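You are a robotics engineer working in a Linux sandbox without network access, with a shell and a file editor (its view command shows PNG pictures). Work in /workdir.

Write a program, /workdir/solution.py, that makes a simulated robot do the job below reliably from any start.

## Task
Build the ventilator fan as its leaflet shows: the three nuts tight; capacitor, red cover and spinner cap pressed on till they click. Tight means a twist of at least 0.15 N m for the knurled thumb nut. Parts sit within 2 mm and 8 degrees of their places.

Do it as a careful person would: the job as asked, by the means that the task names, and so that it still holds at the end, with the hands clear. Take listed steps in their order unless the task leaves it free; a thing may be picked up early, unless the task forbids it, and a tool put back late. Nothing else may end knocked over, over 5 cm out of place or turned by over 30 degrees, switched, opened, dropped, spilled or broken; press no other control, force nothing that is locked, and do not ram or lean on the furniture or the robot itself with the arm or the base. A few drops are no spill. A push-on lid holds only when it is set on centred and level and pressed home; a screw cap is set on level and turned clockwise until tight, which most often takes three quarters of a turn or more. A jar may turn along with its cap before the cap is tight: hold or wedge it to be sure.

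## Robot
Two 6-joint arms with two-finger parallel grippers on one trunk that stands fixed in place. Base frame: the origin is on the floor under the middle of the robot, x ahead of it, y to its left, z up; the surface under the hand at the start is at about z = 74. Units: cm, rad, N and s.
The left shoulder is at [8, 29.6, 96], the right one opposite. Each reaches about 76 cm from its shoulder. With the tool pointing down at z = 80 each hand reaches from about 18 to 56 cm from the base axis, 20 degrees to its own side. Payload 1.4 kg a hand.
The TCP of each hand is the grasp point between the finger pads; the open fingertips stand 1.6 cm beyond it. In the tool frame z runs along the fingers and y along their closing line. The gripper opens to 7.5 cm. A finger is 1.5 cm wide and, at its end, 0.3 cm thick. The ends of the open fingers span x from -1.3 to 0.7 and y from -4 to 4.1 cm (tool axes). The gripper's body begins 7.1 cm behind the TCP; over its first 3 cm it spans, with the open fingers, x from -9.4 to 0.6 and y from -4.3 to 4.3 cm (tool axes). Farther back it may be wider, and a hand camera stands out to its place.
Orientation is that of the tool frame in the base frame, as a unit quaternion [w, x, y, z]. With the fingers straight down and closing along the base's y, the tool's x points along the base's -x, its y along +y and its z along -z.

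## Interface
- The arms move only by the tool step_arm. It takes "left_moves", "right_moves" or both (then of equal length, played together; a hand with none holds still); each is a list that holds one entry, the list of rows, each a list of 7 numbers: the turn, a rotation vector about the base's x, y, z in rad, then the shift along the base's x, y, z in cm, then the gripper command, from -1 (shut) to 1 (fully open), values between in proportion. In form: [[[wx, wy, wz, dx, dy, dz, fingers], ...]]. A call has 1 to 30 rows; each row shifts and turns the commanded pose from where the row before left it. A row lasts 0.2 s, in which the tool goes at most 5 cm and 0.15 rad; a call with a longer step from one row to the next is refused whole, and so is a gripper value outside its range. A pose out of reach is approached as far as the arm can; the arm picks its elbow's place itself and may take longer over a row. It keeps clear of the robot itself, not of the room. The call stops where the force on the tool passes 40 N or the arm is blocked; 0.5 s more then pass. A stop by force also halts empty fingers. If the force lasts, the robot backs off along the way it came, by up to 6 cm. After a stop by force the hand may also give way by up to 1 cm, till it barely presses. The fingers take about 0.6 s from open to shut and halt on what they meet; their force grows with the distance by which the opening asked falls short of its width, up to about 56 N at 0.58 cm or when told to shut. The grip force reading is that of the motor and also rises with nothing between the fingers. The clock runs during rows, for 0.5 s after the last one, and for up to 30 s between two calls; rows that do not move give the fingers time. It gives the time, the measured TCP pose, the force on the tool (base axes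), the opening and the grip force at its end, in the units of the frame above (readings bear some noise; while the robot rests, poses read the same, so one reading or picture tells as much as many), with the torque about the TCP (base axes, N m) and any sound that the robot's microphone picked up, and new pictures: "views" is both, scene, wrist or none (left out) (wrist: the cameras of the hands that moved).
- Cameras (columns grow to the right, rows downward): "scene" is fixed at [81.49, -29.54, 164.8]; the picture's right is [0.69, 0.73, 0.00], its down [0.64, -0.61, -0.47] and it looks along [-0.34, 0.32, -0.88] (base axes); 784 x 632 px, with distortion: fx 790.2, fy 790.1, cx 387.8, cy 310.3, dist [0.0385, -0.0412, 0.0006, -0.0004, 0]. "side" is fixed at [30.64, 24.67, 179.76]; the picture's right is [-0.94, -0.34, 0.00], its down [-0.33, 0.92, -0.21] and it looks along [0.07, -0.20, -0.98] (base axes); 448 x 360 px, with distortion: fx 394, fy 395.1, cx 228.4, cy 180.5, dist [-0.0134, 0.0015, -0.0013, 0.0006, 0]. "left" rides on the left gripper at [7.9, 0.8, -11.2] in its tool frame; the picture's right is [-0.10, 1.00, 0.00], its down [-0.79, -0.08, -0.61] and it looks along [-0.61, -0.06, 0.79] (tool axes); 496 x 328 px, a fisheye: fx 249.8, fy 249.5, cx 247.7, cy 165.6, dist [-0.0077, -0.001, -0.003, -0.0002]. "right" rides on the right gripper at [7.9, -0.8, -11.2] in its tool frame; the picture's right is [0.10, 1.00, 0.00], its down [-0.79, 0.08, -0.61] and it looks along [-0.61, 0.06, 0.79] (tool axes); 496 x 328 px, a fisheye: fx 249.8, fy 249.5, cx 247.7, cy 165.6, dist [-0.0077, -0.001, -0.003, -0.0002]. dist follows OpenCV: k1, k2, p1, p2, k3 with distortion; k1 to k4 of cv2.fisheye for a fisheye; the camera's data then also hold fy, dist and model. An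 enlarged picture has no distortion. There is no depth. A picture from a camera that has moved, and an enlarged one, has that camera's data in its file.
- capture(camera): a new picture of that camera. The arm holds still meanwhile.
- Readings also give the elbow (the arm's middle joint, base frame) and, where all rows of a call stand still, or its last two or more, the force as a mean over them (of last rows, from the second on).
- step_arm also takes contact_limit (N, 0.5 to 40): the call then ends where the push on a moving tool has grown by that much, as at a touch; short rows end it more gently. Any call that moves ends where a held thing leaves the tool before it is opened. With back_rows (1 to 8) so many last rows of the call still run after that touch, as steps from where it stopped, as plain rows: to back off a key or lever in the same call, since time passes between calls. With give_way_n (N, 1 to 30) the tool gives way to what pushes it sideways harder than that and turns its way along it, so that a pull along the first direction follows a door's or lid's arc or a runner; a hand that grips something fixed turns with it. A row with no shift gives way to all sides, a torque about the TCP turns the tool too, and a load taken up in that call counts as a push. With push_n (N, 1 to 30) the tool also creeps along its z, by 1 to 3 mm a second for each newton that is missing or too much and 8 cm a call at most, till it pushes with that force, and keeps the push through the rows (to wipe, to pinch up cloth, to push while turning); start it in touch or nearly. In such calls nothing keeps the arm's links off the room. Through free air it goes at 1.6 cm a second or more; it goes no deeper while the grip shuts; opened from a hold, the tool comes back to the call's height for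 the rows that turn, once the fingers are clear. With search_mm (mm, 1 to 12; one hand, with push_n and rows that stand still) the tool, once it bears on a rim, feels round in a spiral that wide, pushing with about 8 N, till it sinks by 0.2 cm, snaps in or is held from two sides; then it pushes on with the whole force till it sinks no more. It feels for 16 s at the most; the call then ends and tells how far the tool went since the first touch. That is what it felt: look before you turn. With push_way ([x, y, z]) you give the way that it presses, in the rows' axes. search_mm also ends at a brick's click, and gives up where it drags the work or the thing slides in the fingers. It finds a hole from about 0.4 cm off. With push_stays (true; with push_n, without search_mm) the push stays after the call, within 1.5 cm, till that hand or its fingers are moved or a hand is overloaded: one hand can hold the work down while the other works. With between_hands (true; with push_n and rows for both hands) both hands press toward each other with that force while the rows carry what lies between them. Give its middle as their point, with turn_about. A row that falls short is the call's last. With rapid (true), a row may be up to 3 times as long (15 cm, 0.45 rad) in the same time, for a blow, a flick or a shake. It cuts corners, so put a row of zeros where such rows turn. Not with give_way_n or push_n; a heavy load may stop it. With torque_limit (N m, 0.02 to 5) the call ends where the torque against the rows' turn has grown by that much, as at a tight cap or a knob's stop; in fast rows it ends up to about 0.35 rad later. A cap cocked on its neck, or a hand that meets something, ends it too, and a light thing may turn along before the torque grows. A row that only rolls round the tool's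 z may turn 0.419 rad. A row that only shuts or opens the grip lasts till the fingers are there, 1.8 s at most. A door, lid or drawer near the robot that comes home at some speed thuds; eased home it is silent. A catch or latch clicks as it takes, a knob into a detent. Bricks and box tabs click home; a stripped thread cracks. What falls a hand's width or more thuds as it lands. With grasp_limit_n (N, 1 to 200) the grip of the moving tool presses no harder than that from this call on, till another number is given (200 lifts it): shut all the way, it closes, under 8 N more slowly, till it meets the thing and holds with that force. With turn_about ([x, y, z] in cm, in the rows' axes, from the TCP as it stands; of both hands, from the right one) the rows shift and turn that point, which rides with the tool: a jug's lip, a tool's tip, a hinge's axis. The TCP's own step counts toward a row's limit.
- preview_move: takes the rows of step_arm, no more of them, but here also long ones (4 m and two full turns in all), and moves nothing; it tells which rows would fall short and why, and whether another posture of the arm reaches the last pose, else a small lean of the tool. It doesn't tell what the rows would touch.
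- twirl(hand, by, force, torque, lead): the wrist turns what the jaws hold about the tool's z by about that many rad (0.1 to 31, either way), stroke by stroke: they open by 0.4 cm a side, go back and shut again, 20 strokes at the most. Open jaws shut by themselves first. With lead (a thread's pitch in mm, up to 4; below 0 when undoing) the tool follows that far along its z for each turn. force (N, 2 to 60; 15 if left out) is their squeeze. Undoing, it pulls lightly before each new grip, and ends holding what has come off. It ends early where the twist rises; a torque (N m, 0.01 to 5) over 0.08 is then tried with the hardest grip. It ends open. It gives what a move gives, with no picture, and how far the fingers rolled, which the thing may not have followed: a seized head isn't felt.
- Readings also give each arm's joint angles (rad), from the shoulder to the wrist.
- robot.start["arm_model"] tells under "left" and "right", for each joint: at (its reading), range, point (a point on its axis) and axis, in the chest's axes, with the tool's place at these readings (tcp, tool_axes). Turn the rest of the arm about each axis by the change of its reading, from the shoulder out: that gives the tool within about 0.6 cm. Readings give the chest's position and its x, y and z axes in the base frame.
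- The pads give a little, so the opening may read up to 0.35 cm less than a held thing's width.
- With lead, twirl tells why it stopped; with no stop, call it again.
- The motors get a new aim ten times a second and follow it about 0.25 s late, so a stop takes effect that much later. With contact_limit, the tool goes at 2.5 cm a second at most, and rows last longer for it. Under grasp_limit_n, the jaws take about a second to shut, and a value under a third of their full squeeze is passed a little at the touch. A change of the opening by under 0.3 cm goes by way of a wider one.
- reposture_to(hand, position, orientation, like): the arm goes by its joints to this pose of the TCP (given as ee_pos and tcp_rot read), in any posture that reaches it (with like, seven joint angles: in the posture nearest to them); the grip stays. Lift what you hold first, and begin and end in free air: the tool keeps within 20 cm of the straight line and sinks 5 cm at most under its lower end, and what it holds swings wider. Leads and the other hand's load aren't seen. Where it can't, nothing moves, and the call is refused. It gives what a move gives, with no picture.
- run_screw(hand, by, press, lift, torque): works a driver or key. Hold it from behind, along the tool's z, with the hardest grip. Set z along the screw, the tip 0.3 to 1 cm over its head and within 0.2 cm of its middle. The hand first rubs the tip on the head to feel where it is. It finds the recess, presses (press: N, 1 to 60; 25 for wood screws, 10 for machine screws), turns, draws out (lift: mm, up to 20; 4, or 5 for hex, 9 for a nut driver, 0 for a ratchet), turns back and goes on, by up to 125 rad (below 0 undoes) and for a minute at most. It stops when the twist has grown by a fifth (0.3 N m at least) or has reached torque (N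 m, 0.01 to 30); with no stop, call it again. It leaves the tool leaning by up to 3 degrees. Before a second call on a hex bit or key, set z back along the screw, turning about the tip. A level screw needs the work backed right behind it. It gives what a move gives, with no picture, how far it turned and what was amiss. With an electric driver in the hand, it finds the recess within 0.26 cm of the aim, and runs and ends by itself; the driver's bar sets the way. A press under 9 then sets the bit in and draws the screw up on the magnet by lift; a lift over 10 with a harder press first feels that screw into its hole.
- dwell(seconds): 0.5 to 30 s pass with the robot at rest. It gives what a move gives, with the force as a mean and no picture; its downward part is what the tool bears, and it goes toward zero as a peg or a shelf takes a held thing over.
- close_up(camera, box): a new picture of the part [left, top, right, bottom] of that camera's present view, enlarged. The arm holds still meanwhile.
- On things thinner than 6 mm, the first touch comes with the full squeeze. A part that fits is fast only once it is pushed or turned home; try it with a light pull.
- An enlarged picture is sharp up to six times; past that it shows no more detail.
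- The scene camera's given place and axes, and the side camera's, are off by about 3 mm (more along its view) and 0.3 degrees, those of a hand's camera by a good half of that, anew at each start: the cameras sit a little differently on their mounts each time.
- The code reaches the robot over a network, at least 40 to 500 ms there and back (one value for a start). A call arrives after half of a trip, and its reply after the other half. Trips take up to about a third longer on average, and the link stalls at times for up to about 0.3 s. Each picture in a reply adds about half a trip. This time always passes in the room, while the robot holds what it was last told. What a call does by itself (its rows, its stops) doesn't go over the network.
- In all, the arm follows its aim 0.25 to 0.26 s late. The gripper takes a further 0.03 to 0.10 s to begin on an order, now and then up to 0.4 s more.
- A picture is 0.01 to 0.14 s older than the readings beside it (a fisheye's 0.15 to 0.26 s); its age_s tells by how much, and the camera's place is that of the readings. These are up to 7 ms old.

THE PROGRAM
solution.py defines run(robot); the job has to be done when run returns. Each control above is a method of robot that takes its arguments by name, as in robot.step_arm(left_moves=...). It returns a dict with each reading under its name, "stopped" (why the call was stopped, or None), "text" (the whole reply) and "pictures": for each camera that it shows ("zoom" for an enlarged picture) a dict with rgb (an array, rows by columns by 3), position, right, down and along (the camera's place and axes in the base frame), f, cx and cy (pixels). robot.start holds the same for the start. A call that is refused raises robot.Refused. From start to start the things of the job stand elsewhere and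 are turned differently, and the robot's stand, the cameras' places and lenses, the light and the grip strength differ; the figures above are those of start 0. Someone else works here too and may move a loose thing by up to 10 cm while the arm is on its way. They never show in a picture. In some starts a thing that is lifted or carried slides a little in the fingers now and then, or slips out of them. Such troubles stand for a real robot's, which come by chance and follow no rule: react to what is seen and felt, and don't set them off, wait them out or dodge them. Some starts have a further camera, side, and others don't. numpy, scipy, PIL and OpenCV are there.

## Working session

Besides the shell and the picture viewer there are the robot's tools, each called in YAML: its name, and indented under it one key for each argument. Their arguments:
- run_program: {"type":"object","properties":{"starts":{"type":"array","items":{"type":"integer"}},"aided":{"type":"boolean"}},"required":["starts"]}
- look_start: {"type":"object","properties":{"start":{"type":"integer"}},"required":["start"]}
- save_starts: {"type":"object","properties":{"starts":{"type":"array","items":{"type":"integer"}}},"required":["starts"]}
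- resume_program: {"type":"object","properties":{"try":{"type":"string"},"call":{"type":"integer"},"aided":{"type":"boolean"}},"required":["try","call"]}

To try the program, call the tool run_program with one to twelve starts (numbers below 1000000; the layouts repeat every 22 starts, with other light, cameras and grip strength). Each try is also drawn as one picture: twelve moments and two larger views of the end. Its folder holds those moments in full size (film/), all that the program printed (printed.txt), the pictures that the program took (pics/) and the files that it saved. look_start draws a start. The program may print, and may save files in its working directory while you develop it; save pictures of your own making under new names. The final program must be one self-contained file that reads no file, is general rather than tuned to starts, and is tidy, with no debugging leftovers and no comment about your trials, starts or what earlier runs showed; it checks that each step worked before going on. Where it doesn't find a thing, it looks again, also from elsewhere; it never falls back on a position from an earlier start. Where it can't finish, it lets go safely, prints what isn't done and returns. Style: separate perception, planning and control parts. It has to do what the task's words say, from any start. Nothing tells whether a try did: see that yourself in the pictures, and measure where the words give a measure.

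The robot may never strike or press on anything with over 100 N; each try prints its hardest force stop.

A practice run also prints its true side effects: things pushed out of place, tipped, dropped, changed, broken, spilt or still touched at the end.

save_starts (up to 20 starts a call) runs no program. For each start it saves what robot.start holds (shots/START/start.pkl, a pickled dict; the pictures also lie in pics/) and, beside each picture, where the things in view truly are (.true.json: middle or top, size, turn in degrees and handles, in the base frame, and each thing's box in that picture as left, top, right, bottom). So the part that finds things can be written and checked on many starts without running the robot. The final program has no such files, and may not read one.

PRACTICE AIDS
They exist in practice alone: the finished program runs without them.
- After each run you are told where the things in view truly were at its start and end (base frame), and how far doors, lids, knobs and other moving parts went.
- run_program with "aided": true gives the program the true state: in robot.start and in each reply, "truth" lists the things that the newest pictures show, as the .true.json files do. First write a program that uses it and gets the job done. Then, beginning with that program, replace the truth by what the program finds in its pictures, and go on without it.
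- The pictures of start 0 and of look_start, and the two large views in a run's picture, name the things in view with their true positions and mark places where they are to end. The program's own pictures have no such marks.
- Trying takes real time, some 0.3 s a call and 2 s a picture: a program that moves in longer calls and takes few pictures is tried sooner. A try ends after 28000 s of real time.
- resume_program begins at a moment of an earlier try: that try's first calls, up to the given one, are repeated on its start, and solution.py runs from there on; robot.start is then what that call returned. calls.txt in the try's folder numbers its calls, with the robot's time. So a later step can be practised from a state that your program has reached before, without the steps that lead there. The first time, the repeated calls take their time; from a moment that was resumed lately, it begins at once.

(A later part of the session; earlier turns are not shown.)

```bash
cd /workdir && cat dev/trace.py && cat dev/st.py && wc -l src/*
```

```text
# dev only: tracing and recording
import pickle,time,os,json
np.set_printoptions(precision=2,suppress=True,linewidth=220,legacy='1.25')
_log=open('trace.txt','w');_depth=[0];_link=[None];_fits=open('fits.pkl','wb');_n=[0]
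def say(*a):
    t=_link[0].readings['t'] if _link[0] else 0
    print('%d %.0f'%(_n[0],t),' '*_depth[0]+' '.join(str(x) for x in a),file=_log,flush=True)
def _fmt(x):
    if isinstance(x,Thing): return '%s%s'%(x.kind.name.split()[-1],np.round(x.at[:3,3],1))+(' T%d'%np.degrees(x.tilt) if x.tilt>.1 else '')
    if isinstance(x,Arm): return x.side[0].upper()
    if isinstance(x,np.ndarray): return str(x[:3,3] if x.shape==(4,4) else x) if x.size<=16 else '..'
    if type(x).__name__=='Step': return 'step:'+x.kind.name
    if isinstance(x,(float,np.floating)): return '%.2f'%x
    if isinstance(x,tuple): return ' '.join(map(_fmt,x))
    if isinstance(x,(int,str,bool,np.bool_)) or x is None: return str(x)
    return ''
def traced(owner,name,enter=True):
    f=getattr(owner,name)
    def g(self,*a,**k):
        if enter: say(name,*map(_fmt,a))
        _depth[0]+=1
        try: r=f(self,*a,**k)
        except Setback as e:
            if not getattr(e,'said',0): say('SETBACK',e);e.said=1
            raise
        finally: _depth[0]-=1
        if not enter: say(name,*map(_fmt,a),'->',_fmt(r))
        return r
    setattr(owner,name,g)
LIMIT=[2600];_call=Link.call;_rec=open('replies.pkl','wb')
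def _recorded(self,control,**k):
    _link[0]=self;r=_call(self,control,**k);_n[0]+=1
    pickle.dump((control,k,{**r,'pictures':{c:{a:b for a,b in p.items() if a!='rgb'} for c,p in r.get('pictures',{}).items()}}),_rec);_rec.flush()
    extra=[l[:300] for l in r['text'].split('\n') if 'out of reach' in l or not l.startswith(('t:','left','right','chest','stops so far','stopped'))] if control not in('close_up','capture') else []
    if r.get('t',0)>LIMIT[0]: raise RuntimeError('time cap')
    if extra or r.get('stopped'): say('!!',control,r.get('stopped'),*extra)
    return r
Link.call=_recorded
_search=search_pose
def search_pose(view,body,spread,others=(),*a,**k):
    views=[view];f=_search(view,body,spread,others,*a,**k);d=offset_between(body.at,f.at)
    name=[v.name for v in globals().values() if isinstance(v,Kind) and v.solids is body.solids]
    say('fit',*name,'s%.2f sh%.2f'%(f.score,f.share),'d',d[:3],np.round(np.degrees(d[3:]),1),'chi%.0f'%(d@np.linalg.solve(spread,d)))
    def nm(o):
        if isinstance(o,Thing): return o.kind.name
        for kk in _ALL:
            if o.solids is kk.solids: return kk.name
        try: return round(20*o.solids[1].corners[:,1].min())
        except Exception: return None
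    pickle.dump(dict(n=_n[0],name=name,cam=views[0].at,f=views[0].f,c=views[0].centre,prior=body.at,spread=spread,at=f.at,score=f.score,others=[(nm(o),o.at) for o in others]),_fits);_fits.flush()
    return f
_fmt0=_fmt
def _fmt(x):
    if isinstance(x,Errand): return '%s %s %s cost %.1f'%(type(x).__name__,_fmt0(x.arm),_fmt0(x.thing),x.cost)+(' tilt%d w%.1f o%.1f'%(np.degrees(angle_between(x.grip.tool[:3,2],-EZ)),x.grip.width,x.grip.opening) if x.grip else '')
    if isinstance(x,list): return '['+','.join(map(_fmt,x))+']'
    if isinstance(x,Kind): return x.name
    return _fmt0(x)
for _m in 'calibrate take rake put_down let_go survey recover reconsider sweep hover fit site_frame find_frame look_over'.split(): traced(Job,_m)
for _m in 'set_in pass_gate press_home screw_on'.split(): traced(Fitter,_m)
for _m in 'lower misfit press_in reach_nut secure'.split(): traced(Fitter,_m,False)
traced(Job,'search',False);traced(Arm,'push');traced(Arm,'wiggle')

def _wrap(owner,name,after):
    f=getattr(owner,name)
    def g(self,*a,**k):
        n=_n[0];r=f(self,*a,**k)
        try: after(self,n,r,*a)
        except Exception as e: say('trace error',name,repr(e)[:100])
        return r
    setattr(owner,name,g)
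_wrap(Arm,'close_in',lambda s,n,r,goal,*a:say('close_in',_n[0]-n,offset_between(s.tool,goal)[:3],'%.1f'%np.degrees(norm(offset_between(s.tool,goal)[3:]))))
_wrap(Fitter,'lower',lambda s,n,r,*a:say('  h %.2f'%s.height,'F',s.arm.reading('ft_force')))
_wrap(Arm,'unload',lambda s,n,r:_n[0]>n and say('unload',_n[0]-n,'F',s.reading('ft_force')))
_wrap(Arm,'push',lambda s,n,r,*a:say('  z %.2f'%s.tool[2,3],'F',s.reading('ft_force')))
_wrap(Fitter,'turn_nut',lambda s,n,r,*a:say('turn',*map(_fmt,a),r,'turns %.2f w%.2f'%(s.turns,s.arm.opening),'T',s.arm.reading('wrist_torque'),'F',s.arm.reading('ft_force'),'e',(s.tool_at(s.nut_height)-s.arm.tool)[:3,3],'frame',s.room.frame.at[:2,3],'%.1f'%np.degrees(yaw_of(s.room.frame.at))))
_wrap(Job,'survey',lambda s,n,r:say('room',*[_fmt(t)+'?'*int(t.doubtful) for t in s.room.things if t.error>.5],'missing',_fmt(s.room.missing())))
_wrap(Job,'take',lambda s,n,r,e:say('held w%.2f'%e.arm.opening,offset_between(e.grip.hold,e.arm.hold)))
def _done(s,n,r):
    k=s.steps.index(s.undone[0])-1 if s.undone else len(s.steps)-1
    say('DONE',s.steps[k].kind.name,'cpu %.0f'%time.process_time());checkpoint(s,'s%d'%k)
_wrap(Job,'fit',_done)
def _plain(v): return v.name if isinstance(v,Kind) else None
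def checkpoint(job,tag):
    class P(pickle.Pickler):
        def persistent_id(self,o):
            if o is job.link.robot: return ('robot',)
            if isinstance(o,type) and globals().get(o.__name__) is o: return ('class',o.__name__)
            if isinstance(o,Kind): return ('kind',o.name)
            if isinstance(o,Setback): return ('none',)
            for k in _ALL:
                if o is k.solids: return ('solids',k.name)
    try:
        keep=job.link.readings;job.link.readings={k:v for k,v in keep.items() if k!='pictures'}
        with open('state_%s_%d.pkl'%(tag,_n[0]),'wb') as f: P(f).dump(job.__dict__)
    except Exception as e: say('no checkpoint',repr(e)[:100])
    job.link.readings=keep
_ALL=[v for v in list(globals().values()) if isinstance(v,Kind)]
def restore(path,robot):
    K={k.name:k for k in _ALL}
    class U(pickle.Unpickler):
        def persistent_load(self,p): return None if p[0]=='none' else robot if p[0]=='robot' else globals()[p[1]] if p[0]=='class' else K[p[1]] if p[0]=='kind' else K[p[1]].solids
    job=Job.__new__(Job);job.__dict__=U(open(path,'rb')).load();_link[0]=job.link;r=job.room
    if not hasattr(r,'workplace'): r.workplace=upright(*r.of_kind(BOARD)[0].at[:2,3],TABLE,yaw_of(r.of_kind(LEAFLET)[0].at))
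    return job

_wrap(Job,'prepare',lambda s,n,r:(say('ROOM',*[_fmt(t) for t in s.room.things],'missing',_fmt(s.room.missing())),checkpoint(s,'p')))
_wrap(Job,'site_frame',lambda s,n,r:checkpoint(s,'f'))
_rec0=Job.recover
def _rec1(s,sb): checkpoint(s,'r');return _rec0(s,sb)
Job.recover=_rec1
_run=run
def run(robot):
    try: _run(robot)
    except Exception:
        import traceback
        tb=traceback.format_exc();say(tb);print('CRASH',tb[-300:])
exec(open('/workdir/dev/bundle.py').read())
def fixroom(r):
    if not hasattr(r,'workplace'): r.workplace=upright(*r.of_kind(BOARD)[0].at[:2,3],TABLE,yaw_of(r.of_kind(LEAFLET)[0].at))
def state(run,tag):
    path=glob.glob('/workdir/runs/%s/state_%s*.pkl'%(run,tag if '_' in tag else tag+'_'))[0]
    K=BYNAME
    class U(pickle.Unpickler):
        def persistent_load(self,p): return None if p[0] in('none','robot') else globals()[p[1]] if p[0]=='class' else K[p[1]] if p[0]=='kind' else K[p[1]].solids
    job=Job.__new__(Job);job.__dict__=U(open(path,'rb')).load();fixroom(job.room);return job
def topview(room,name='a',extra=(),s=12):
    im=np.full((100*s,70*s,3),255,np.uint8)
    P=lambda p:np.round(np.stack([(p[:,0]-15)*s,(52-p[:,1])*s],1)).astype(np.int32)
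    for t in list(room.things)+list(extra):
        o=t.outline();o=o[o[:,2]<TABLE+12] if getattr(t,'kind',None) is LEAFLET else o
        cv2.polylines(im,[cv2.convexHull(P(o))],True,(0,0,0) if isinstance(t,Thing) else (255,0,0),1)
        if isinstance(t,Thing): cv2.putText(im,t.kind.name.split()[-1][:4],tuple(P(t.middle[None])[0].tolist()),0,.4,(0,0,255),1)
    return im
   114 src/a_geometry.py
   201 src/b_solids.py
    86 src/c_robot.py
   198 src/d_parts.py
   186 src/e_fitting.py
   200 src/f_calibration.py
   321 src/g_finding.py
   787 src/h_planning.py
   228 src/i_arm.py
   688 src/j_job.py
  3009 total
```

```bash
cd /workdir && cat src/h_planning*
```

```text
# ======================================================================================
# Planning: the room, and clearances in it
# ======================================================================================

# In the table's axes, from the board: the wall, the next workplace, and the corners of the part with things on it.
WALL, NEIGHBOUR, SPREAD = 26.3, -71.0, np.array([(-38, -66), (30, 26.6)])


def off_stand(points):
    """How far points lie ahead of the robot's stand or beside it."""
    return np.maximum(points[..., 0] - 18.5, np.abs(points[..., 1]) - 43)


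class Room:
    """The things on the table. workplace has the table's axes and the board's place.

    ruled_out are finds that proved false, and set_aside those that may be true if nothing better turns up.
    """

    def __init__(self):
        self.things, self.ruled_out, self.set_aside = [], [], []
        self.workplace, self.last_missed = upright(52, 14, TABLE), None

    @property
    def frame(self):
        return self.of_kind(FRAME)[0]

    def of_kind(self, kind):
        return [thing for thing in self.things if thing.kind is kind]

    def loose(self, kind=None):
        fixed = [part for thing in self.things for part in thing.fitted]
        return [thing for thing in self.without(*fixed)
                if thing.kind not in (BOARD, LEAFLET, FRAME) and kind in (None, thing.kind)]

    def missing(self):
        return [kind for kind in dict.fromkeys(KIT) for _ in range(KIT.count(kind) - len(self.of_kind(kind)))]

    def without(self, *things):
        return [thing for thing in self.things if thing not in things]

    def cleared_of(self, *things):
        """The room as it would be without some things."""
        room = copy.copy(self)
        room.things = self.without(*things)
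        return room

    def around(self, thing):
        """The things that stand in the same column as a thing."""
        return [other for other in self.without(thing) if norm((other.middle - thing.middle)[:2]) < 1]

    def rule_out(self, thing, for_good):
        self.things.remove(thing)
        (self.ruled_out if for_good else self.set_aside).append(thing)
        self.last_missed = thing.middle

    def is_ruled_out(self, thing):
        return any(other.kind is thing.kind and norm(other.middle - thing.middle) < 2
                   for other in self.ruled_out + self.set_aside)

    def take_back(self, kinds):
        """Lets finds that were set aside stand for missing things, those first that were tried least."""
        for thing in sorted(self.set_aside, key=lambda thing: thing.misses):
            if thing.kind in kinds and thing.kind in self.missing():
                self.set_aside.remove(thing)
                self.things.append(thing)
                thing.doubtful, thing.misses = False, 0

    def local(self, points):
        """Where points lie in the workplace."""
        return (points - self.workplace[:3, 3]) @ self.workplace[:3, :2]

    def holds(self, points, margin=0.0):
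        """Whether points lie over the part of the table where things may be."""
        local = self.local(points)
        inside = ((local > SPREAD[0] - margin) & (local < SPREAD[1] + margin)).all(-1)
        return (inside if self.of_kind(BOARD) else norm(points[..., :2]) < 85) & (off_stand(points) > 2 - margin)

    def search_points(self):
        """Points that cover the workplace, beginning where a thing was last missed or else beside the leaflet."""
        points = carry(self.workplace, [(x, y, 0) for x in (-23, -4, 15) for y in (-55, -36, -17, 1, 18)])
        first = carry(self.workplace, (20, -4, 0)) if self.last_missed is None else self.last_missed
        return sorted(points[self.holds(points, 5)], key=lambda point: norm(point - first))

    def support(self, place):
        """The height of the table, the board, the frame's plate or its fuse holder under a place."""
        for kind, slab in ((BOARD, BOARD.solids[0]), (FRAME, HOLDER_BLOCK), (FRAME, FRAME.solids[0])):
            for thing in self.of_kind(kind):
                if (np.abs(carry(inverse(thing.at), [*place[:2], TABLE]) - slab.middle) < slab.half)[:2].all():
                    return TABLE + slab.middle[2] + slab.half[2]
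        return TABLE

    def levels(self, place, within):
        return {self.support(place + within * shift) for shift in pixel_grid([-1, -1], [1, 1], 3) @ [EX, EY]}

    def bounds_clearance(self, points):
        """How far some points stay from the workplace's sides, and from the table and the robot's stand."""
        across, height = self.local(points)[:, 1], points[:, 2] - TABLE
        return (min(WALL - across.max(), across.min() - NEIGHBOUR),
                min(height.min(), np.maximum(off_stand(points), height - 14).min()))


def clearance(body, corners, things):
    """How far a body with these corners stays from some things; exact up to about 2 cm."""
    low, high = corners.min(0) - 2, corners.max(0) + 2
    least, clouds = 2.0, []
    for thing in things:
        size = thing.kind.radius + thing.kind.height / 2
        if (thing.middle + size > low).all() and (thing.middle - size < high).all():
            cloud = carry(thing.at, thing.kind.cloud)
            clouds.append(cloud[((cloud > low) & (cloud < high)).all(1)])
            if thing.kind.radius > 2.5:
                least = min(least, thing.distance(corners).min())
    if clouds and len(points := np.vstack(clouds)):
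        least = min(least, body.distance(points).min())
    return least


def hand_clearance(room, tool, opening, things):
    """The hand's least distances from the things, from the wall and from the table."""
    hand = Body(finger_solids(round(10 * opening)) + PALM + CAMERA_MOUNT, tool)
    corners = hand.outline()
    return clearance(hand, corners, things), *room.bounds_clearance(corners)


def load_clearance(room, kind, at, things):
    corners = carry(at, kind.outline)
    return min(clearance(Body(kind.solids, at), corners, things), *room.bounds_clearance(corners))


def footprint_distance(thing, points):
    planes = ConvexHull(thing.outline()[:, :2]).equations
    return (points[:, :2] @ planes[:, :2].T + planes[:, 2]).max(1)


def backed_off(tool, distance):
    return shifted(tool, -distance * tool[:3, 2])


def awkwardness(arm, tools):
    """A cost for how near its limits an arm comes at some poses; None if one is out of reach."""
    worst = 0.0
    for tool in tools:
        q = arm.calibration.readings(tool)
        if q is None:
            return None
        worst = max(worst, 0.25 * abs(q[5]) + 0.4 * abs(q[4] - np.pi / 2) + 2 * max(0, 0.7 - q[2])
                    + 4 * max(0, 0.1 - limit_margin(q)))
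    return worst


def crowding(room, tools, opening, things, least=0.05):
    """A cost for how near the hand comes to things at some poses; None if it meets one."""
    worst = 0.0
    for tool in tools:
        from_things, from_wall, from_table = hand_clearance(room, tool, opening, things)
        if from_things < least or min(from_wall, from_table) < 0.05:
            return None
        worst = max(worst, 3 * (0.7 - from_things), 2.5 * (1.4 - from_wall))
    return worst


def cheapest(options, *stages):
    """A good option and its cost. Each stage adds a cost, or None to reject; later ones run only as needed."""
    queue = [(0.0, k, 0, 0.0, option) for k, option in enumerate(options)]
    while queue:
        _, k, done, cost, option = heapq.heappop(queue)
        if done == len(stages):
            return option, cost
        if (extra := stages[done](option)) is not None:
            heapq.heappush(queue, (cost + extra - 0.5 * done, k, done + 1, cost + extra, option))
    return None, np.inf


def widest_opening(room, tool, width, things):
    """How far the fingers can open from a width, there and on their way out. What lies under them is no bar."""
    things = [thing for thing in things if thing.outline()[:, 2].max() > carry(tool, FINGERTIP * EZ)[2] + 0.35]
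    for spare in (1.6, 1.2, 0.8):
        opening = min(width + spare, WIDEST)
        if all(hand_clearance(room, backed_off(tool, back), opening, things)[0] > 0.2 for back in (0, 1.5)):
            return opening
    return min(width + 0.5, WIDEST)


def way_up(room, thing):
    """How far a thing must rise till it is off any peg or holder."""
    return next((rise for rise in (1.3, 2.2) if load_clearance(
        room, thing.kind, shifted(thing.at, (rise - 0.7) * EZ), room.without(thing)) > 0.1), 3.0)


def way_out(room, tool, thing, way=None):
    """How far the hand must back off, against its fingers or another way, till they are past a thing."""
    way = tool[:3, 2] if way is None else way
    for distance in np.arange(2.0, 12, 0.5):
        if hand_clearance(room, shifted(tool, -distance * way), 0, [thing])[0] > 1.2:
            return distance
    return 12.0


def hidden_share(eye, thing, things):
    """How much of a thing the others hide from an eye."""
    sights = thing.middle + 0.8 * (thing.outline() - thing.middle)[::1 + len(thing.kind.outline) // 20] - eye
    near = [other for other in things if norm(other.middle - eye) < 20 + other.kind.radius]
    return np.mean(np.any([other.cast(eye, unit(sights))[0] < norm(sights) for other in near], 0))


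# ======================================================================================
# Planning: grips
# ======================================================================================

LEANS = degrees(-35, 55)


class Grip:
    """A way to hold a thing: hold is the tool's pose in the thing's frame at the pose start.

    The hand comes in along way, from the distance back. Before that it looks from higher by lift.
    Where the fingers meet the thing askew, they may shut farther than its width by slack.
    """

    def __init__(self, start, hold, width, cost, slack=0.0):
        self.start, self.hold, self.width, self.cost, self.slack = start, hold, width, cost, slack
        self.tool, self.opening = start @ hold, WIDEST
        self.way, self.back, self.lift = self.tool[:3, 2], 0.0, 0.0

    def before(self, distance):
        return shifted(self.tool, -distance * self.way)

    @property
    def lookout(self):
        return shifted(self.before(self.back), self.lift * EZ)


def closing_lines(at, width):
    """The level lines along which the fingers can close on a band, in its thing's frame, and the widths."""
    up = at[2, :3]
    if not np.isscalar(width):
        return [(sign * line, w) for line, w in zip((EX, EY), width) for sign in (1, -1) if abs(line @ up) < 0.35]
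    if abs(up[2]) > 0.98:
        return [(rot([0, 0, angle])[:, 1], width) for angle in degrees(0, 350, 10)]
    return [(sign * unit(np.cross(EZ, up)), width) for sign in (1, -1)]


def reaching(room, thing, at, turn, point, depth, width):
    """The hold whose fingertips go so far past a point of a thing, or as far as the ground lets them.

    Slanting fingers end in a corner, which has to come at least level with the point.
    """
    axes = at[:3, :3] @ turn
    sine, roll, cosine = np.abs(axes[2])
    floor = np.clip(thing.outline()[:, 2].min(), TABLE, room.support(thing.middle))
    beyond = min(depth, (carry(at, point)[2] - floor - 0.12 - 0.6 * sine - (width / 2 + 1) * roll) / cosine)
    ahead = (axes[:, 2] * [1, 1, 0]) @ at[:3, :3] * (max(0, 0.75 * sine - beyond) + 0.2)
    return pose(turn, point + ahead - turn[:, 2] * (FINGERTIP - beyond))


def band_grips(room, thing, leans):
    """Grips round a thing's axis. Their lean is the tilt that the tool has when the thing is upright."""
    starts = [thing.at] + [thing.end_for_end()] * thing.kind.two_ended
    for at, (band, low, high) in itertools.product(starts, thing.kind.bands):
        for (line, width), lean in itertools.product(closing_lines(at, band), leans):
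            turn = tool_turn(np.arctan2(-line[0], line[1]), lean)
            slant = angle_between(at[:3, :3] @ turn[:, 2], -EZ)
            depth = np.clip((high - low) / 2, 0.25, 0.9)
            lowest = min(low + depth * max(0, np.cos(lean)) + 0.58 * abs(np.sin(lean)), high - 0.15)
            heights = [lowest] + [high - 0.45] * int(lean < -0.3 and high - lowest > 0.7)
            for height in heights if slant < 0.99 else []:
                hold = reaching(room, thing, at, turn, EZ * height, depth, width)
                yield Grip(at, hold, width, (abs(lean) + slant) / 2)


def plain_grips(room, thing):
    """Grips across a thing's thickest part, however it lies.

    On a round side the fingers need not close level, and on a box not quite square to its sides.
    """
    kind, axes = thing.kind, thing.at[:3, :3]
    lying, box, point = abs(axes[2, 2]) < 0.25, kind in (FUSE, COVER), EZ * kind.patch[2]
    rolls = degrees(-30, 30, 10) if lying and not kind.period else [0.0]
    lines = [(line, roll) for line, _ in closing_lines(thing.at, kind.bands[0][0]) for roll in rolls]
    if abs(axes[2, 2]) < 0.1 and kind.height < 5.5:
        lines, point = lines + [(EZ, 0.0), (-EZ, 0.0)], kind.middle
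    for (square, roll), skew, tilt in itertools.product(lines, degrees(-30, 30, 10) if box else [0.0], LEANS):
        line = rot(skew * axes[2]) @ square
        width, (x, y, _) = np.ptp(kind.outline @ line), axes @ line
        turn = rot(roll * EZ) @ axes.T @ tool_turn(np.arctan2(-x, y), tilt)
        hold = reaching(room, thing, thing.at, turn, point, 0.7, width)
        if width < WIDEST - 0.6 and (carry(hold, FINGERTIP * EZ) - point) @ turn[:, 2] > 0.15 * abs(roll):
            slack = width - np.ptp(kind.outline @ square)
            yield Grip(thing.at, hold, width, abs(tilt) + 2 * abs(roll) + 4 * abs(skew), slack)


def reach_cost(arm, near, spare, grip):
    """A cost for reaching a grip with some cm to spare; near is a tool pose to keep close to."""
    outward = unit((grip.tool[:3, 3] - arm.linkage.base) * [1, 1, 0])
    tools = [shifted(grip.tool, way * outward) for way in {spare, -spare}]
    cost = awkwardness(arm, [*tools, shifted(grip.tool, 1.5 * EZ), grip.before(4)])
    change = 0 if near is None or cost is None else 2 * norm(offset_between(near, grip.tool)[3:])
    return None if cost is None else cost + grip.cost + change


def entry_cost(room, thing, grip):
    """A cost for getting the fingers round a thing. It chooses how far they open for that."""
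    if hand_clearance(room, grip.tool, grip.width + 0.4, [thing])[0] < 0:
        return None
    way_in = [grip.before(distance) for distance in (0, 1.5, 3)]
    for spare, extra in ((1.6, 0.0), (1.0, 0.4), (0.6, 1.0)):
        grip.opening = min(grip.width + spare, WIDEST)
        cost = crowding(room, way_in, grip.opening, room.without(thing), 0.08 + 0.1 * min(thing.misses, 2))
        if cost is not None:
            return cost + extra
    return None


def lookout_cost(room, arm, thing, grip):
    """A cost for seeing a thing before the fingers go in. It chooses where the hand waits for that."""
    grip.back = way_out(room, grip.tool, thing, grip.way) + (thing.rival is not None)
< truncated lines 318-487 >

    LENGTH = 4.5

    def grips(self):
        """The fingers come down as a fork or shut; far out they lie on their side.

        They touch the ground behind the thing or, where they cannot get that far, bear on its top.
        """
        thing, width = self.thing, 2 * min(self.thing.kind.radius, self.thing.kind.height)
        ground, corners = self.room.support(thing.middle), thing.outline() - thing.middle
        shapes = [(tilt, 0.0, opening) for tilt in degrees(0, 50, 10) for opening in (0.5 * width, 0.0)]
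        shapes += [(tilt, roll, 0.0) for tilt in degrees(54, 69, 3) for roll in degrees(-90, 90, 15) if abs(roll) > 0.4]
        for (tilt, roll, opening), heading in itertools.product(shapes, degrees(0, 350, 10)):
            turn = tool_turn(heading, tilt) @ rot(roll * EZ)
            tips = np.array([(x, y, FINGERTIP) for x in (-0.55, 0.6) for y in (-0.22, 0.22)]) @ turn.T
            low = tips[tips[:, 2] < tips[:, 2].min() + 0.05].mean(0) if tilt else turn @ [0.6, 0, FINGERTIP]
            for skew, on_top in itertools.product((0.0, 0.35, -0.35), {False, bool(roll) and thing.tilt < 0.1}):
                way = -rot((heading + skew) * EZ)[:, 0]
                back = -(corners @ way).min()
                tip = thing.middle - way * (0.5 * back if on_top else back + 0.6)
                tip[2] = ground + (thing.kind.height - 0.25 if on_top else 0.15)
                cost = tilt + abs(skew) + 0.7 * (opening == 0) + on_top * (3 + abs(abs(roll) - 0.8))
                grip = Grip(np.eye(4), pose(turn, tip - low), 0.0, cost)
                grip.opening, grip.way, grip.stroke, grip.on_top = opening, -EZ, self.LENGTH * way, on_top
                yield grip

    def run_up_cost(self, grip):
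        """A cost for how much farther back the fingers must come down to clear the thing."""
        for distance in np.arange(0, 2.5, 0.3):
            tool = shifted(grip.tool, -distance * unit(grip.stroke))
            if grip.on_top or hand_clearance(self.room, tool, grip.opening, [self.thing])[0] > 0.3:
                grip.tool, grip.end = tool, shifted(grip.tool, grip.stroke - 0.5 * distance * unit(grip.stroke))
                return distance
        return None

    def stroke_cost(self, grip):
        room, thing, others = self.room, self.thing, self.room.without(self.thing)
        gaps = [load_clearance(room, thing.kind, shifted(thing.at, part * grip.stroke + 0.35 * EZ), others)
                for part in (0, 0.33, 0.67, 1)]
        blocked = min(gaps) < min(gaps[0], 0.1) - 0.1 or gaps[-1] < 0.1
        if blocked or room.support(thing.middle + 1.2 * grip.stroke) != room.support(thing.middle):
            return None
        tools = [shifted(tool, rise * EZ) for tool in (grip.tool, (grip.tool + grip.end) / 2, grip.end) for rise in (0, 2)]
        return None if awkwardness(self.arm, tools) is None else crowding(room, tools, grip.opening, others)

    def outlook(self, grip):
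        """A cost for taking the thing after a stroke or, if that is still not possible, for its distance."""
        key = tuple(grip.stroke.round(1))
        if key not in self.prospects:
            left, room = Thing(self.thing.kind, shifted(self.thing.at, grip.stroke)), self.room.cleared_of(self.thing)
            self.prospects[key] = min(min(best_grip(room, arm, left, plain_grips(room, left))[1],
                                          0.15 * norm(left.middle - arm.linkage.base)) for arm in self.takers)
        return self.prospects[key]

    def plan(self, near=None):
        low = self.thing.outline()[:, 2].max() < self.room.support(self.thing.middle) + 2.9
        self.grip, self.cost = cheapest(self.grips() if low else [], partial(reach_cost, self.arm, near, 0),
                                        self.run_up_cost, self.stroke_cost,
                                        partial(lookout_cost, self.room, self.arm, self.thing), self.outlook)
        return self


class Fitting(Errand):
    """Takes a part to its place on the frame."""

    def __init__(self, room, arm, thing, step):
        super().__init__(room, arm, thing)
        self.step, self.rise = step, step.gates[0] + 2.4

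    def grips(self):
        return band_grips(self.room, self.thing, self.step.leans)

    def places(self, hold):
        return [(2 * short, shifted(at, short * EZ)) for short in np.arange(0, self.step.short + 0.01, 0.125)
                for at in turns_of(self.room.frame.at @ self.step.place, self.step.period)]

    def sort_of(self, hold):
        return super().sort_of(hold), round(10 * (yaw_of(hold @ pose(DOWN)) % self.step.period)) if self.step.period else 0


class Siting(Errand):
    """Takes the frame to where both arms work well."""

    def __init__(self, room, arm, site):
        super().__init__(room, arm, room.frame)
        self.site = site

    def places(self, hold):
        return [(10 * abs(yaw), self.site @ upright(0, 0, 0, yaw)) for yaw in (0, 0.06, -0.06)]

    def sort_of(self, hold):
        return tuple(hold[:3].round(2).ravel())


def site_cost(at):
    """The frame stands best in the middle, with no stud between the shaft and the robot."""
    x, y = np.abs(at[:2, 3] - SITE)
    stud, holder = carry(at, [[*stud, 0] for stud in STUDS])[:, 0].min(), carry(at, [*HOLDER, 0])[0]
    return 0.1 * x * x + 0.06 * y * y + 0.8 * max(0, 30.5 - stud) + 0.6 * max(0, 27.5 - holder)


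def in_the_way(room, site):
    """The things that lie where the frame is to stand."""
    plate = Thing(FRAME, site)
    return [thing for thing in room.without(room.frame)
            if footprint_distance(plate, carry(thing.at, thing.kind.cloud)).min() < 1.0]


def choose_site(room, arms):
    """A pose for the frame to which an arm can bring it, with as little as can be to clear away."""
    frame = room.frame
    sites = [upright(*SITE + shift, TABLE, yaw) for shift in pixel_grid([-2, -8], [6, 8], 5)
             for yaw in yaw_of(frame.at) + degrees(-80, 80, 20)]

    def clearing(site):
        things = in_the_way(room, site)
        cost = sum(7 if thing.kind is ROTOR else 2.5 for thing in things)
        free = all(thing in room.loose() for thing in things) and room.holds(Thing(FRAME, site).outline(), 3).all()
        return cost if free else None

    def carrying(site):
        if site is frame.at:
            return 0.0
        cost = min(Siting(room.cleared_of(*in_the_way(room, site)), arm, site).plan().cost for arm in arms)
        return 1 + 0.3 * cost if np.isfinite(cost) else None

    return cheapest([frame.at, *sites], site_cost, clearing, carrying)[0]


def first_feasible(*groups):
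    """The cheapest errand of the first group that has one which can be done."""
    for errands in groups:
        best = min((errand.plan() for errand in errands), key=lambda errand: errand.cost, default=None)
        if best and best.grip:
            return best
    return None


def removal(room, arms, thing, keep_clear):
    """An errand that takes a thing out of the way."""
    return first_feasible([Errand(room, arm, thing, arms, keep_clear) for arm in arms],
                          [Moving(room, arm, thing, arms, keep_clear) for arm in arms])


def ways_on(room, arm, thing, step, takers):
    """The errands that bring a thing nearer to its place, the most direct one first."""
    fitting = partial(Fitting, step=step)
    standing = [] if thing.kind is ROTOR else [Errand(room, arm, thing, takers, sequel=fitting)]
    if thing.tilt > 2.3 and not thing.kind.two_ended:
        others = [Tipping(room, arm, thing, takers), Moving(room, arm, thing, takers, sequel=Tipping)]
    elif abs(thing.at[2, 2]) < 0.25:
        others = [Moving(room, arm, thing, takers, sequel=Errand if standing else fitting)]
    else:
        others = []
    return [fitting(room, arm, thing), *standing, *others]


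def next_errand(room, arms, step):
    """The errand that fits a part for a step, or else one that brings it to lie better."""
    if not (things := room.loose(step.kind)):
        return None
    hold = pose(DOWN, EZ * (step.kind.bands[0][2] + FINGERTIP - 0.4))
    takers = [arm for arm in arms if Fitting(room, arm, things[0], step).release(hold, 2.0)[0] is not None] or arms
    ways = [ways_on(room, arm, thing, step, takers) for arm in arms for thing in things]
    return first_feasible(*([way[k] for way in ways if k < len(way)] for k in range(4)))


def raking_errand(room, arms, step):
    return first_feasible([Raking(room, arm, thing, arms) for arm in arms for thing in room.loose(step.kind)])


def roundabout_errand(room, arms, step):
    """For a part that cannot be taken: an errand that drags it, or removes a neighbour that is in the way."""
    things = room.loose(step.kind)
    gaps = {other: min(norm(other.middle - thing.middle) for thing in things) - other.kind.radius
            for other in room.loose() if things and other not in things}
    for planner in (next_errand, raking_errand):
        if errand := planner(room, arms, step):
            return errand
        obstacles = sorted((other for other in gaps if gaps[other] < 16), key=gaps.get)[:5]
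        if not planner(room.cleared_of(*obstacles), arms, step):
            continue
        for other in obstacles[::-1]:
            rest = [obstacle for obstacle in obstacles if obstacle is not other]
            if rest and planner(room.cleared_of(*rest), arms, step):
                obstacles = rest
        for other in obstacles:
            if errand := removal(room, arms, other, [Thing(PROPELLER, pose(None, other.middle))]):
                return errand
    return None


def nut_stroke(room, arm, step, hold, things):
    """A nut's pose at the start of the longest clockwise stroke that the hand can make, and the stroke's angle."""
    places = turns_of(room.frame.at @ step.place, 0)[::-1]
    free = [awkwardness(arm, [at @ hold, shifted(at @ hold, 3.5 * EZ)]) is not None
            and crowding(room, [at @ hold], NUT_OPENING, things) is not None
            and crowding(room, [at @ hold], NUT_OPENING, room.of_kind(ROTOR), 0.4) is not None for at in places]
    runs = [len(list(itertools.takewhile(bool, free[k:] + free[:k]))) - 1 for k in range(len(free))]
    first, count = int(np.argmax(runs)), min(max(runs), 17)
    if count < 4:
        return None, 0.0
    return places[(first + (max(runs) - count) // 2) % len(places)], count * 2 * np.pi / len(places)


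# ======================================================================================
# Planning: viewpoints and routes
# ======================================================================================

def viewpoint(room, arm, point, distance, swerve=0.0, tilt=0.1):
    """A pose of the tool, high over all things, from which its camera sees a point; None if there is none."""
    way = (point - arm.linkage.base) * [1, 1, 0]
    turn = tool_turn(np.arctan2(way[1], way[0]) + swerve, tilt)
    best = pose(turn, point - turn @ (arm.calibration.lens()[:3, 3] + distance * np.array([-0.35, 0, 0.94])))
    for pull, height in itertools.product(sorted(range(-8, 30, 2), key=abs), (87, 92)):
        tool = shifted(best, EZ * max(0, height - best[2, 3]) - pull * unit(way))
        off_shoulder = norm((tool @ arm.calibration.lens())[:3, 3] - arm.linkage.base) > 11.5
        if off_shoulder and arm.calibration.readings(tool, 0.08) is not None:
            if min(hand_clearance(room, tool, WIDEST, room.things)) > 1.9:
                return tool
    return None


def folded(swivel):
    return np.array([swivel, -0.45, 1.9, 1.5, np.pi / 2, 0])


def out_of_view(linkage, eye):
    """The folded posture in which an arm hides least of the table from the scene camera's eye."""
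    rays = unit(pixel_grid([22, -42], [72, 42], 24) @ [EX, EY] + TABLE * EZ - eye)

    def hidden(q):
        tool, joints = linkage.chain(q)
        limbs = strung(np.vstack([joints, tool[:3, 3]]), 3) - eye
        return (norm(np.cross(limbs[:, None], rays)).min(0) < 7).mean()

    swivels = [0.0, 0.5] if linkage.sign > 0 else [0.5, 0.0, -0.6, -1.2]
    return min(map(folded, swivels), key=hidden)


def raised(arm, tool, height):
    """Joint readings for the tool lifted to a height, and drawn in as far as that takes."""
    tool = shifted(tool, EZ * max(0, height - tool[2, 3]))
    inward = unit((arm.linkage.base - tool[:3, 3]) * [1, 1, 0])
    for margin, pull in itertools.product((0.12, 0.02), sorted(range(-12, 25), key=abs)):
        q = arm.calibration.readings(shifted(tool, inward * pull), margin)
        if q is not None:
            return q
    return None


def room_to_open(room, arm, opening):
    """Joint readings for the least rise after which the fingers can go to an opening; None if they need none."""
    for rise in range(0, 12, 2):
        q = raised(arm, arm.tool, arm.tool[2, 3] + rise) if rise else arm.q
        if q is not None and all(hand_clearance(room, arm.calibration.tool(q), width, room.things)[0] > 0.7
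                                 for width in np.linspace(arm.opening, opening, 4)):
            return q if rise else None
    return None


def ways_over(room, arm, goal):
    """Lists of joint readings that lead to the goal's: straight, and then ever higher and away from the wall."""
    ends = arm.tool, arm.calibration.tool(goal)
    off_wall = [shifted(tool, min(0, WALL - 12 - room.local(tool[:3, 3])[1]) * room.workplace[:3, 1]) for tool in ends]
    yield [arm.q, goal]
    for height in range(80, 101, 4):
        up, down = ([raised(arm, tool, rung) for rung in range(80, height + 1, 4)
                     if rung == height or rung > tool[2, 3] + 3] for tool in ends)
        vias = up + [raised(arm, tool, height) for tool in off_wall] + down[::-1]
        yield [arm.q, *(q for q in vias if q is not None), goal]


def route(room, arm, goal):
    """Joint readings along the lowest way to the goal's on which the hand and its load stay clear."""
    things = room.without(arm.load)

    def gaps(q):
        tool = arm.calibration.tool(q)
        loads = [shifted(tool, -droop * EZ) @ inverse(arm.hold) for droop in (0, 1.5) if arm.load]
        return np.array([*hand_clearance(room, tool, max(arm.opening, arm.asked), things),
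                         *(load_clearance(room, arm.load.kind, at, things) for at in loads)])

    ends = [(arm.linkage.tool(q)[:3, 3], gaps(q)) for q in (arm.q, goal)]
    best, best_risk = None, np.inf
    for path in ways_over(room, arm, goal):
        risks = np.zeros(1)
        for q in strung(np.array(path), 0.04):
            place, free = arm.linkage.tool(q)[:3, 3], gaps(q)
            wanted = np.min([at_end - 0.15 + 0.3 * norm((place - end)[:2]) for end, at_end in ends], 0)
            risks = np.maximum(risks, (np.minimum(wanted, 1.8) - free) / (np.maximum(free, 0) + 0.3))
            if risks.sum() >= best_risk:
                break
        if risks.sum() < best_risk:
            best, best_risk = path, risks.sum() - 0.03
        if best_risk < 0:
            break
    return best
```

```bash
cd /workdir && sed -n 316,490p src/h_planning.py
```

```text
    """A cost for seeing a thing before the fingers go in. It chooses where the hand waits for that."""
    grip.back = way_out(room, grip.tool, thing, grip.way) + (thing.rival is not None)
    low = TABLE + 5 - (grip.before(grip.back) @ arm.calibration.lens())[2, 3]
    for lift in np.arange(np.clip(low, 0, 2.5), 5.1, 1.25):
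        grip.lift = lift
        hidden = hidden_share((grip.lookout @ arm.calibration.lens())[:3, 3], thing, room.without(thing))
        if hidden < 0.25:
            break
    cost = crowding(room, [grip.before(grip.back), grip.lookout], grip.opening, room.without(thing), 0.3)
    if cost is None or hidden > 0.6 or arm.calibration.readings(grip.lookout) is None:
        return None
    return cost + 0.3 * grip.lift + 2 * max(0, hidden - 0.25)


def best_grip(room, arm, thing, grips, onward=lambda grip: 0.0, near=None):
    """The best grip with which an arm can lift a thing, and its cost. Each miss asks for wider margins."""
    if norm((thing.middle - arm.linkage.base)[:2]) > 74:
        return None, np.inf
    return cheapest(grips, partial(reach_cost, arm, near, 0.4 * min(thing.misses, 3)), partial(entry_cost, room, thing),
                    partial(lookout_cost, room, arm, thing), onward)


# ======================================================================================
# Planning: errands, in each of which an arm brings a thing elsewhere
# ======================================================================================

SITE = np.array([33.0, 0.0])
NUT_OPENING = 3.4


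def best_release(room, arm, hold, width, places, rise, things, onward=lambda at: 0.0):
    """The best of some (cost, pose) pairs for a held thing that comes from so far above, and its cost."""
    def tools(at):
        return [shifted(at @ hold, EZ * height) for height in (0, rise, rise / 2)]

    def reach(place):
        cost = awkwardness(arm, tools(place[1])[:2] + [shifted(place[1] @ hold, -0.7 * EZ)])
        return None if cost is None else cost + place[0]

    def room_for(place):
        way_back = [backed_off(place[1] @ hold, back) for back in (2.5, 5, 7.5) if (place[1] @ hold)[2, 2] > -0.99]
        return crowding(room, tools(place[1]) + way_back, width + 0.6, things)

    best, cost = cheapest(places, reach, room_for, lambda place: onward(place[1]))
    return best and best[1], cost


def turns_of(at, period):
    return [at @ upright(0, 0, 0, angle) for angle in np.arange(0, 2 * np.pi - 0.01, period or np.radians(10))]


def free_spots(room, arm, thing, takers, keep_clear):
    """Some (cost, place) pairs on the table that have room round them and suit an arm and one of the takers."""
    spots = np.array([(x, y, TABLE) for x in np.arange(24.5, 50, 1.5) for y in np.arange(-50, 50, 1.5)])
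    spots = spots[room.holds(spots) & (np.abs(room.local(spots) - SPREAD[:, None]) > 7.2).all((0, 2)), :2]
    size = max(thing.kind.radius, thing.kind.height / 2)
    gaps = np.min([footprint_distance(other, spots) for other in [*room.without(thing), *keep_clear]], 0) - size
    reach = np.min([norm(spots - taker.linkage.base[:2]) for taker in takers], 0)
    gaps[reach > 46] = 0
    costs = (0.4 * np.maximum(5.5 - gaps, 0) + 0.25 * np.maximum(np.abs(reach - 35) - 5, 0)
             + 0.1 * np.maximum(norm(spots - arm.linkage.base[:2]) - 42, 0)
             + 0.015 * norm(spots - thing.middle[:2]) + 0.15 * np.maximum(29 - spots[:, 0], 0))
    chosen = []
    for k in np.argsort(costs):
        if gaps[k] > 1.2 and len(chosen) < 7 and all(norm(spots[k] - spot) > 5 for _, spot in chosen):
            chosen.append((costs[k], spots[k]))
    return chosen


def resting_places(kind, turn, spots):
    """The (cost, pose) pairs for a thing with some turn, and any turn about the vertical, at these spots."""
    at = pose(turn, -(turn @ kind.middle) * [1, 1, 0] - EZ * (kind.outline @ turn[2]).min())
    return [(cost, upright(*spot, TABLE, yaw) @ at) for cost, spot in spots for yaw in degrees(0, 345, 15)]


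class Errand:
    """Takes a thing to a free spot and stands it upright there, for one of the takers to go on with.

    sequel makes the errand that has to be possible from there.
    """

    rise = 1.5

    def __init__(self, room, arm, thing, takers=(), keep_clear=(), sequel=None):
        self.room, self.arm, self.thing = room, arm, thing
        self.takers, self.keep_clear, self.sequel = takers or [arm], keep_clear, sequel
        self.grip, self.cost, self.prospects = None, np.inf, {}

    def grips(self):
        return band_grips(self.room, self.thing, LEANS)

    def spots(self):
        return free_spots(self.room, self.arm, self.thing, self.takers, self.keep_clear)

    def places(self, hold):
        return resting_places(self.thing.kind, np.eye(3), self.spots)

    def onward(self, at):
        """A cost for going on from a pose; None if the sequel is not possible from there with some margin."""
        if not self.sequel:
            return 0.0
        left, room = Thing(self.thing.kind, at), self.room.cleared_of(self.thing)
        left.misses = 2
        yaw = yaw_of(at) % left.kind.period if left.kind.period and abs(at[2, 2]) > 0.9 else 0
        key = tuple(np.r_[left.middle[:2], 4 * at[:2, 2], 4 * yaw].round())
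        if key not in self.prospects:
            self.prospects[key] = min(self.sequel(room, arm, left).plan().cost for arm in self.takers) - left.misses
        return 0.3 * self.prospects[key] if np.isfinite(self.prospects[key]) else None

    def release(self, hold, width, drop=0.0, onward=None):
        """The best pose in which to let the thing go, and its cost.

        That is over its place by drop or, where the fingertips reach past its underside, by as much as they need.
        """
        tips = hold @ np.array([(x, y * (width / 2 + 0.55), FINGERTIP, 1) for x in (-0.55, 0.6) for y in (-1, 1)]).T
        places = [(cost, at, max(drop, TABLE + 0.08 - (at[2] @ tips).min())) for cost, at in self.places(hold)]
        places = [(cost + 4 * gap, shifted(at, gap * EZ)) for cost, at, gap in places if gap < 0.7]
        return best_release(self.room, self.arm, hold, width, places, self.rise, self.room.without(self.thing),
                            onward or self.onward)

    def destination(self):
        """Where to let the thing go, as it truly lies in the fingers; None if there is no such pose."""
        places = (self.release(self.arm.hold, self.arm.grip.width, drop, onward)[0]
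                  for onward in (self.onward, lambda at: 0.0) for drop in (0, 0.15, 0.3, 0.5))
        return next((place for place in places if place is not None), None)

    def sort_of(self, hold):
        """What the release depends on."""
        return tuple(hold[2].round(1))

    def plan(self, near=None):
        costs = {}

        def release_cost(grip):
            key = grip.width, self.sort_of(grip.hold)
            if key not in costs:
                costs[key] = self.release(grip.hold, grip.width)[1]
            return costs[key] if np.isfinite(costs[key]) else None

        self.grip, self.cost = best_grip(self.room, self.arm, self.thing, self.grips(), release_cost, near)
        self.cost += self.thing.misses
        return self


class Moving(Errand):
    """Takes a thing to a free spot and leaves it lying as it does."""

    def grips(self):
        return plain_grips(self.room, self.thing)

    def places(self, hold):
        return resting_places(self.thing.kind, self.thing.at[:3, :3], self.spots)

    def sort_of(self, hold):
        return tuple((self.thing.at @ hold)[2].round(1))


class Tipping(Moving):
    """Takes a thing that stands on its head to a free spot and lays it on its side."""

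    def grips(self):
        return (grip for grip in super().grips() if grip.slack < 0.01)

    def places(self, hold):
        upended = rot(swing(self.thing.at[:3, 2], -EZ)) @ self.thing.at[:3, :3]
        return [place for sign in (1, -1)
                for place in resting_places(self.thing.kind, upended @ rot(sign * np.pi / 2 * hold[:3, 1]), self.spots)]


class Raking(Errand):
    """Drags a low thing a few cm with the fingertips, to where the fingers can get round it."""

    LENGTH = 4.5
```

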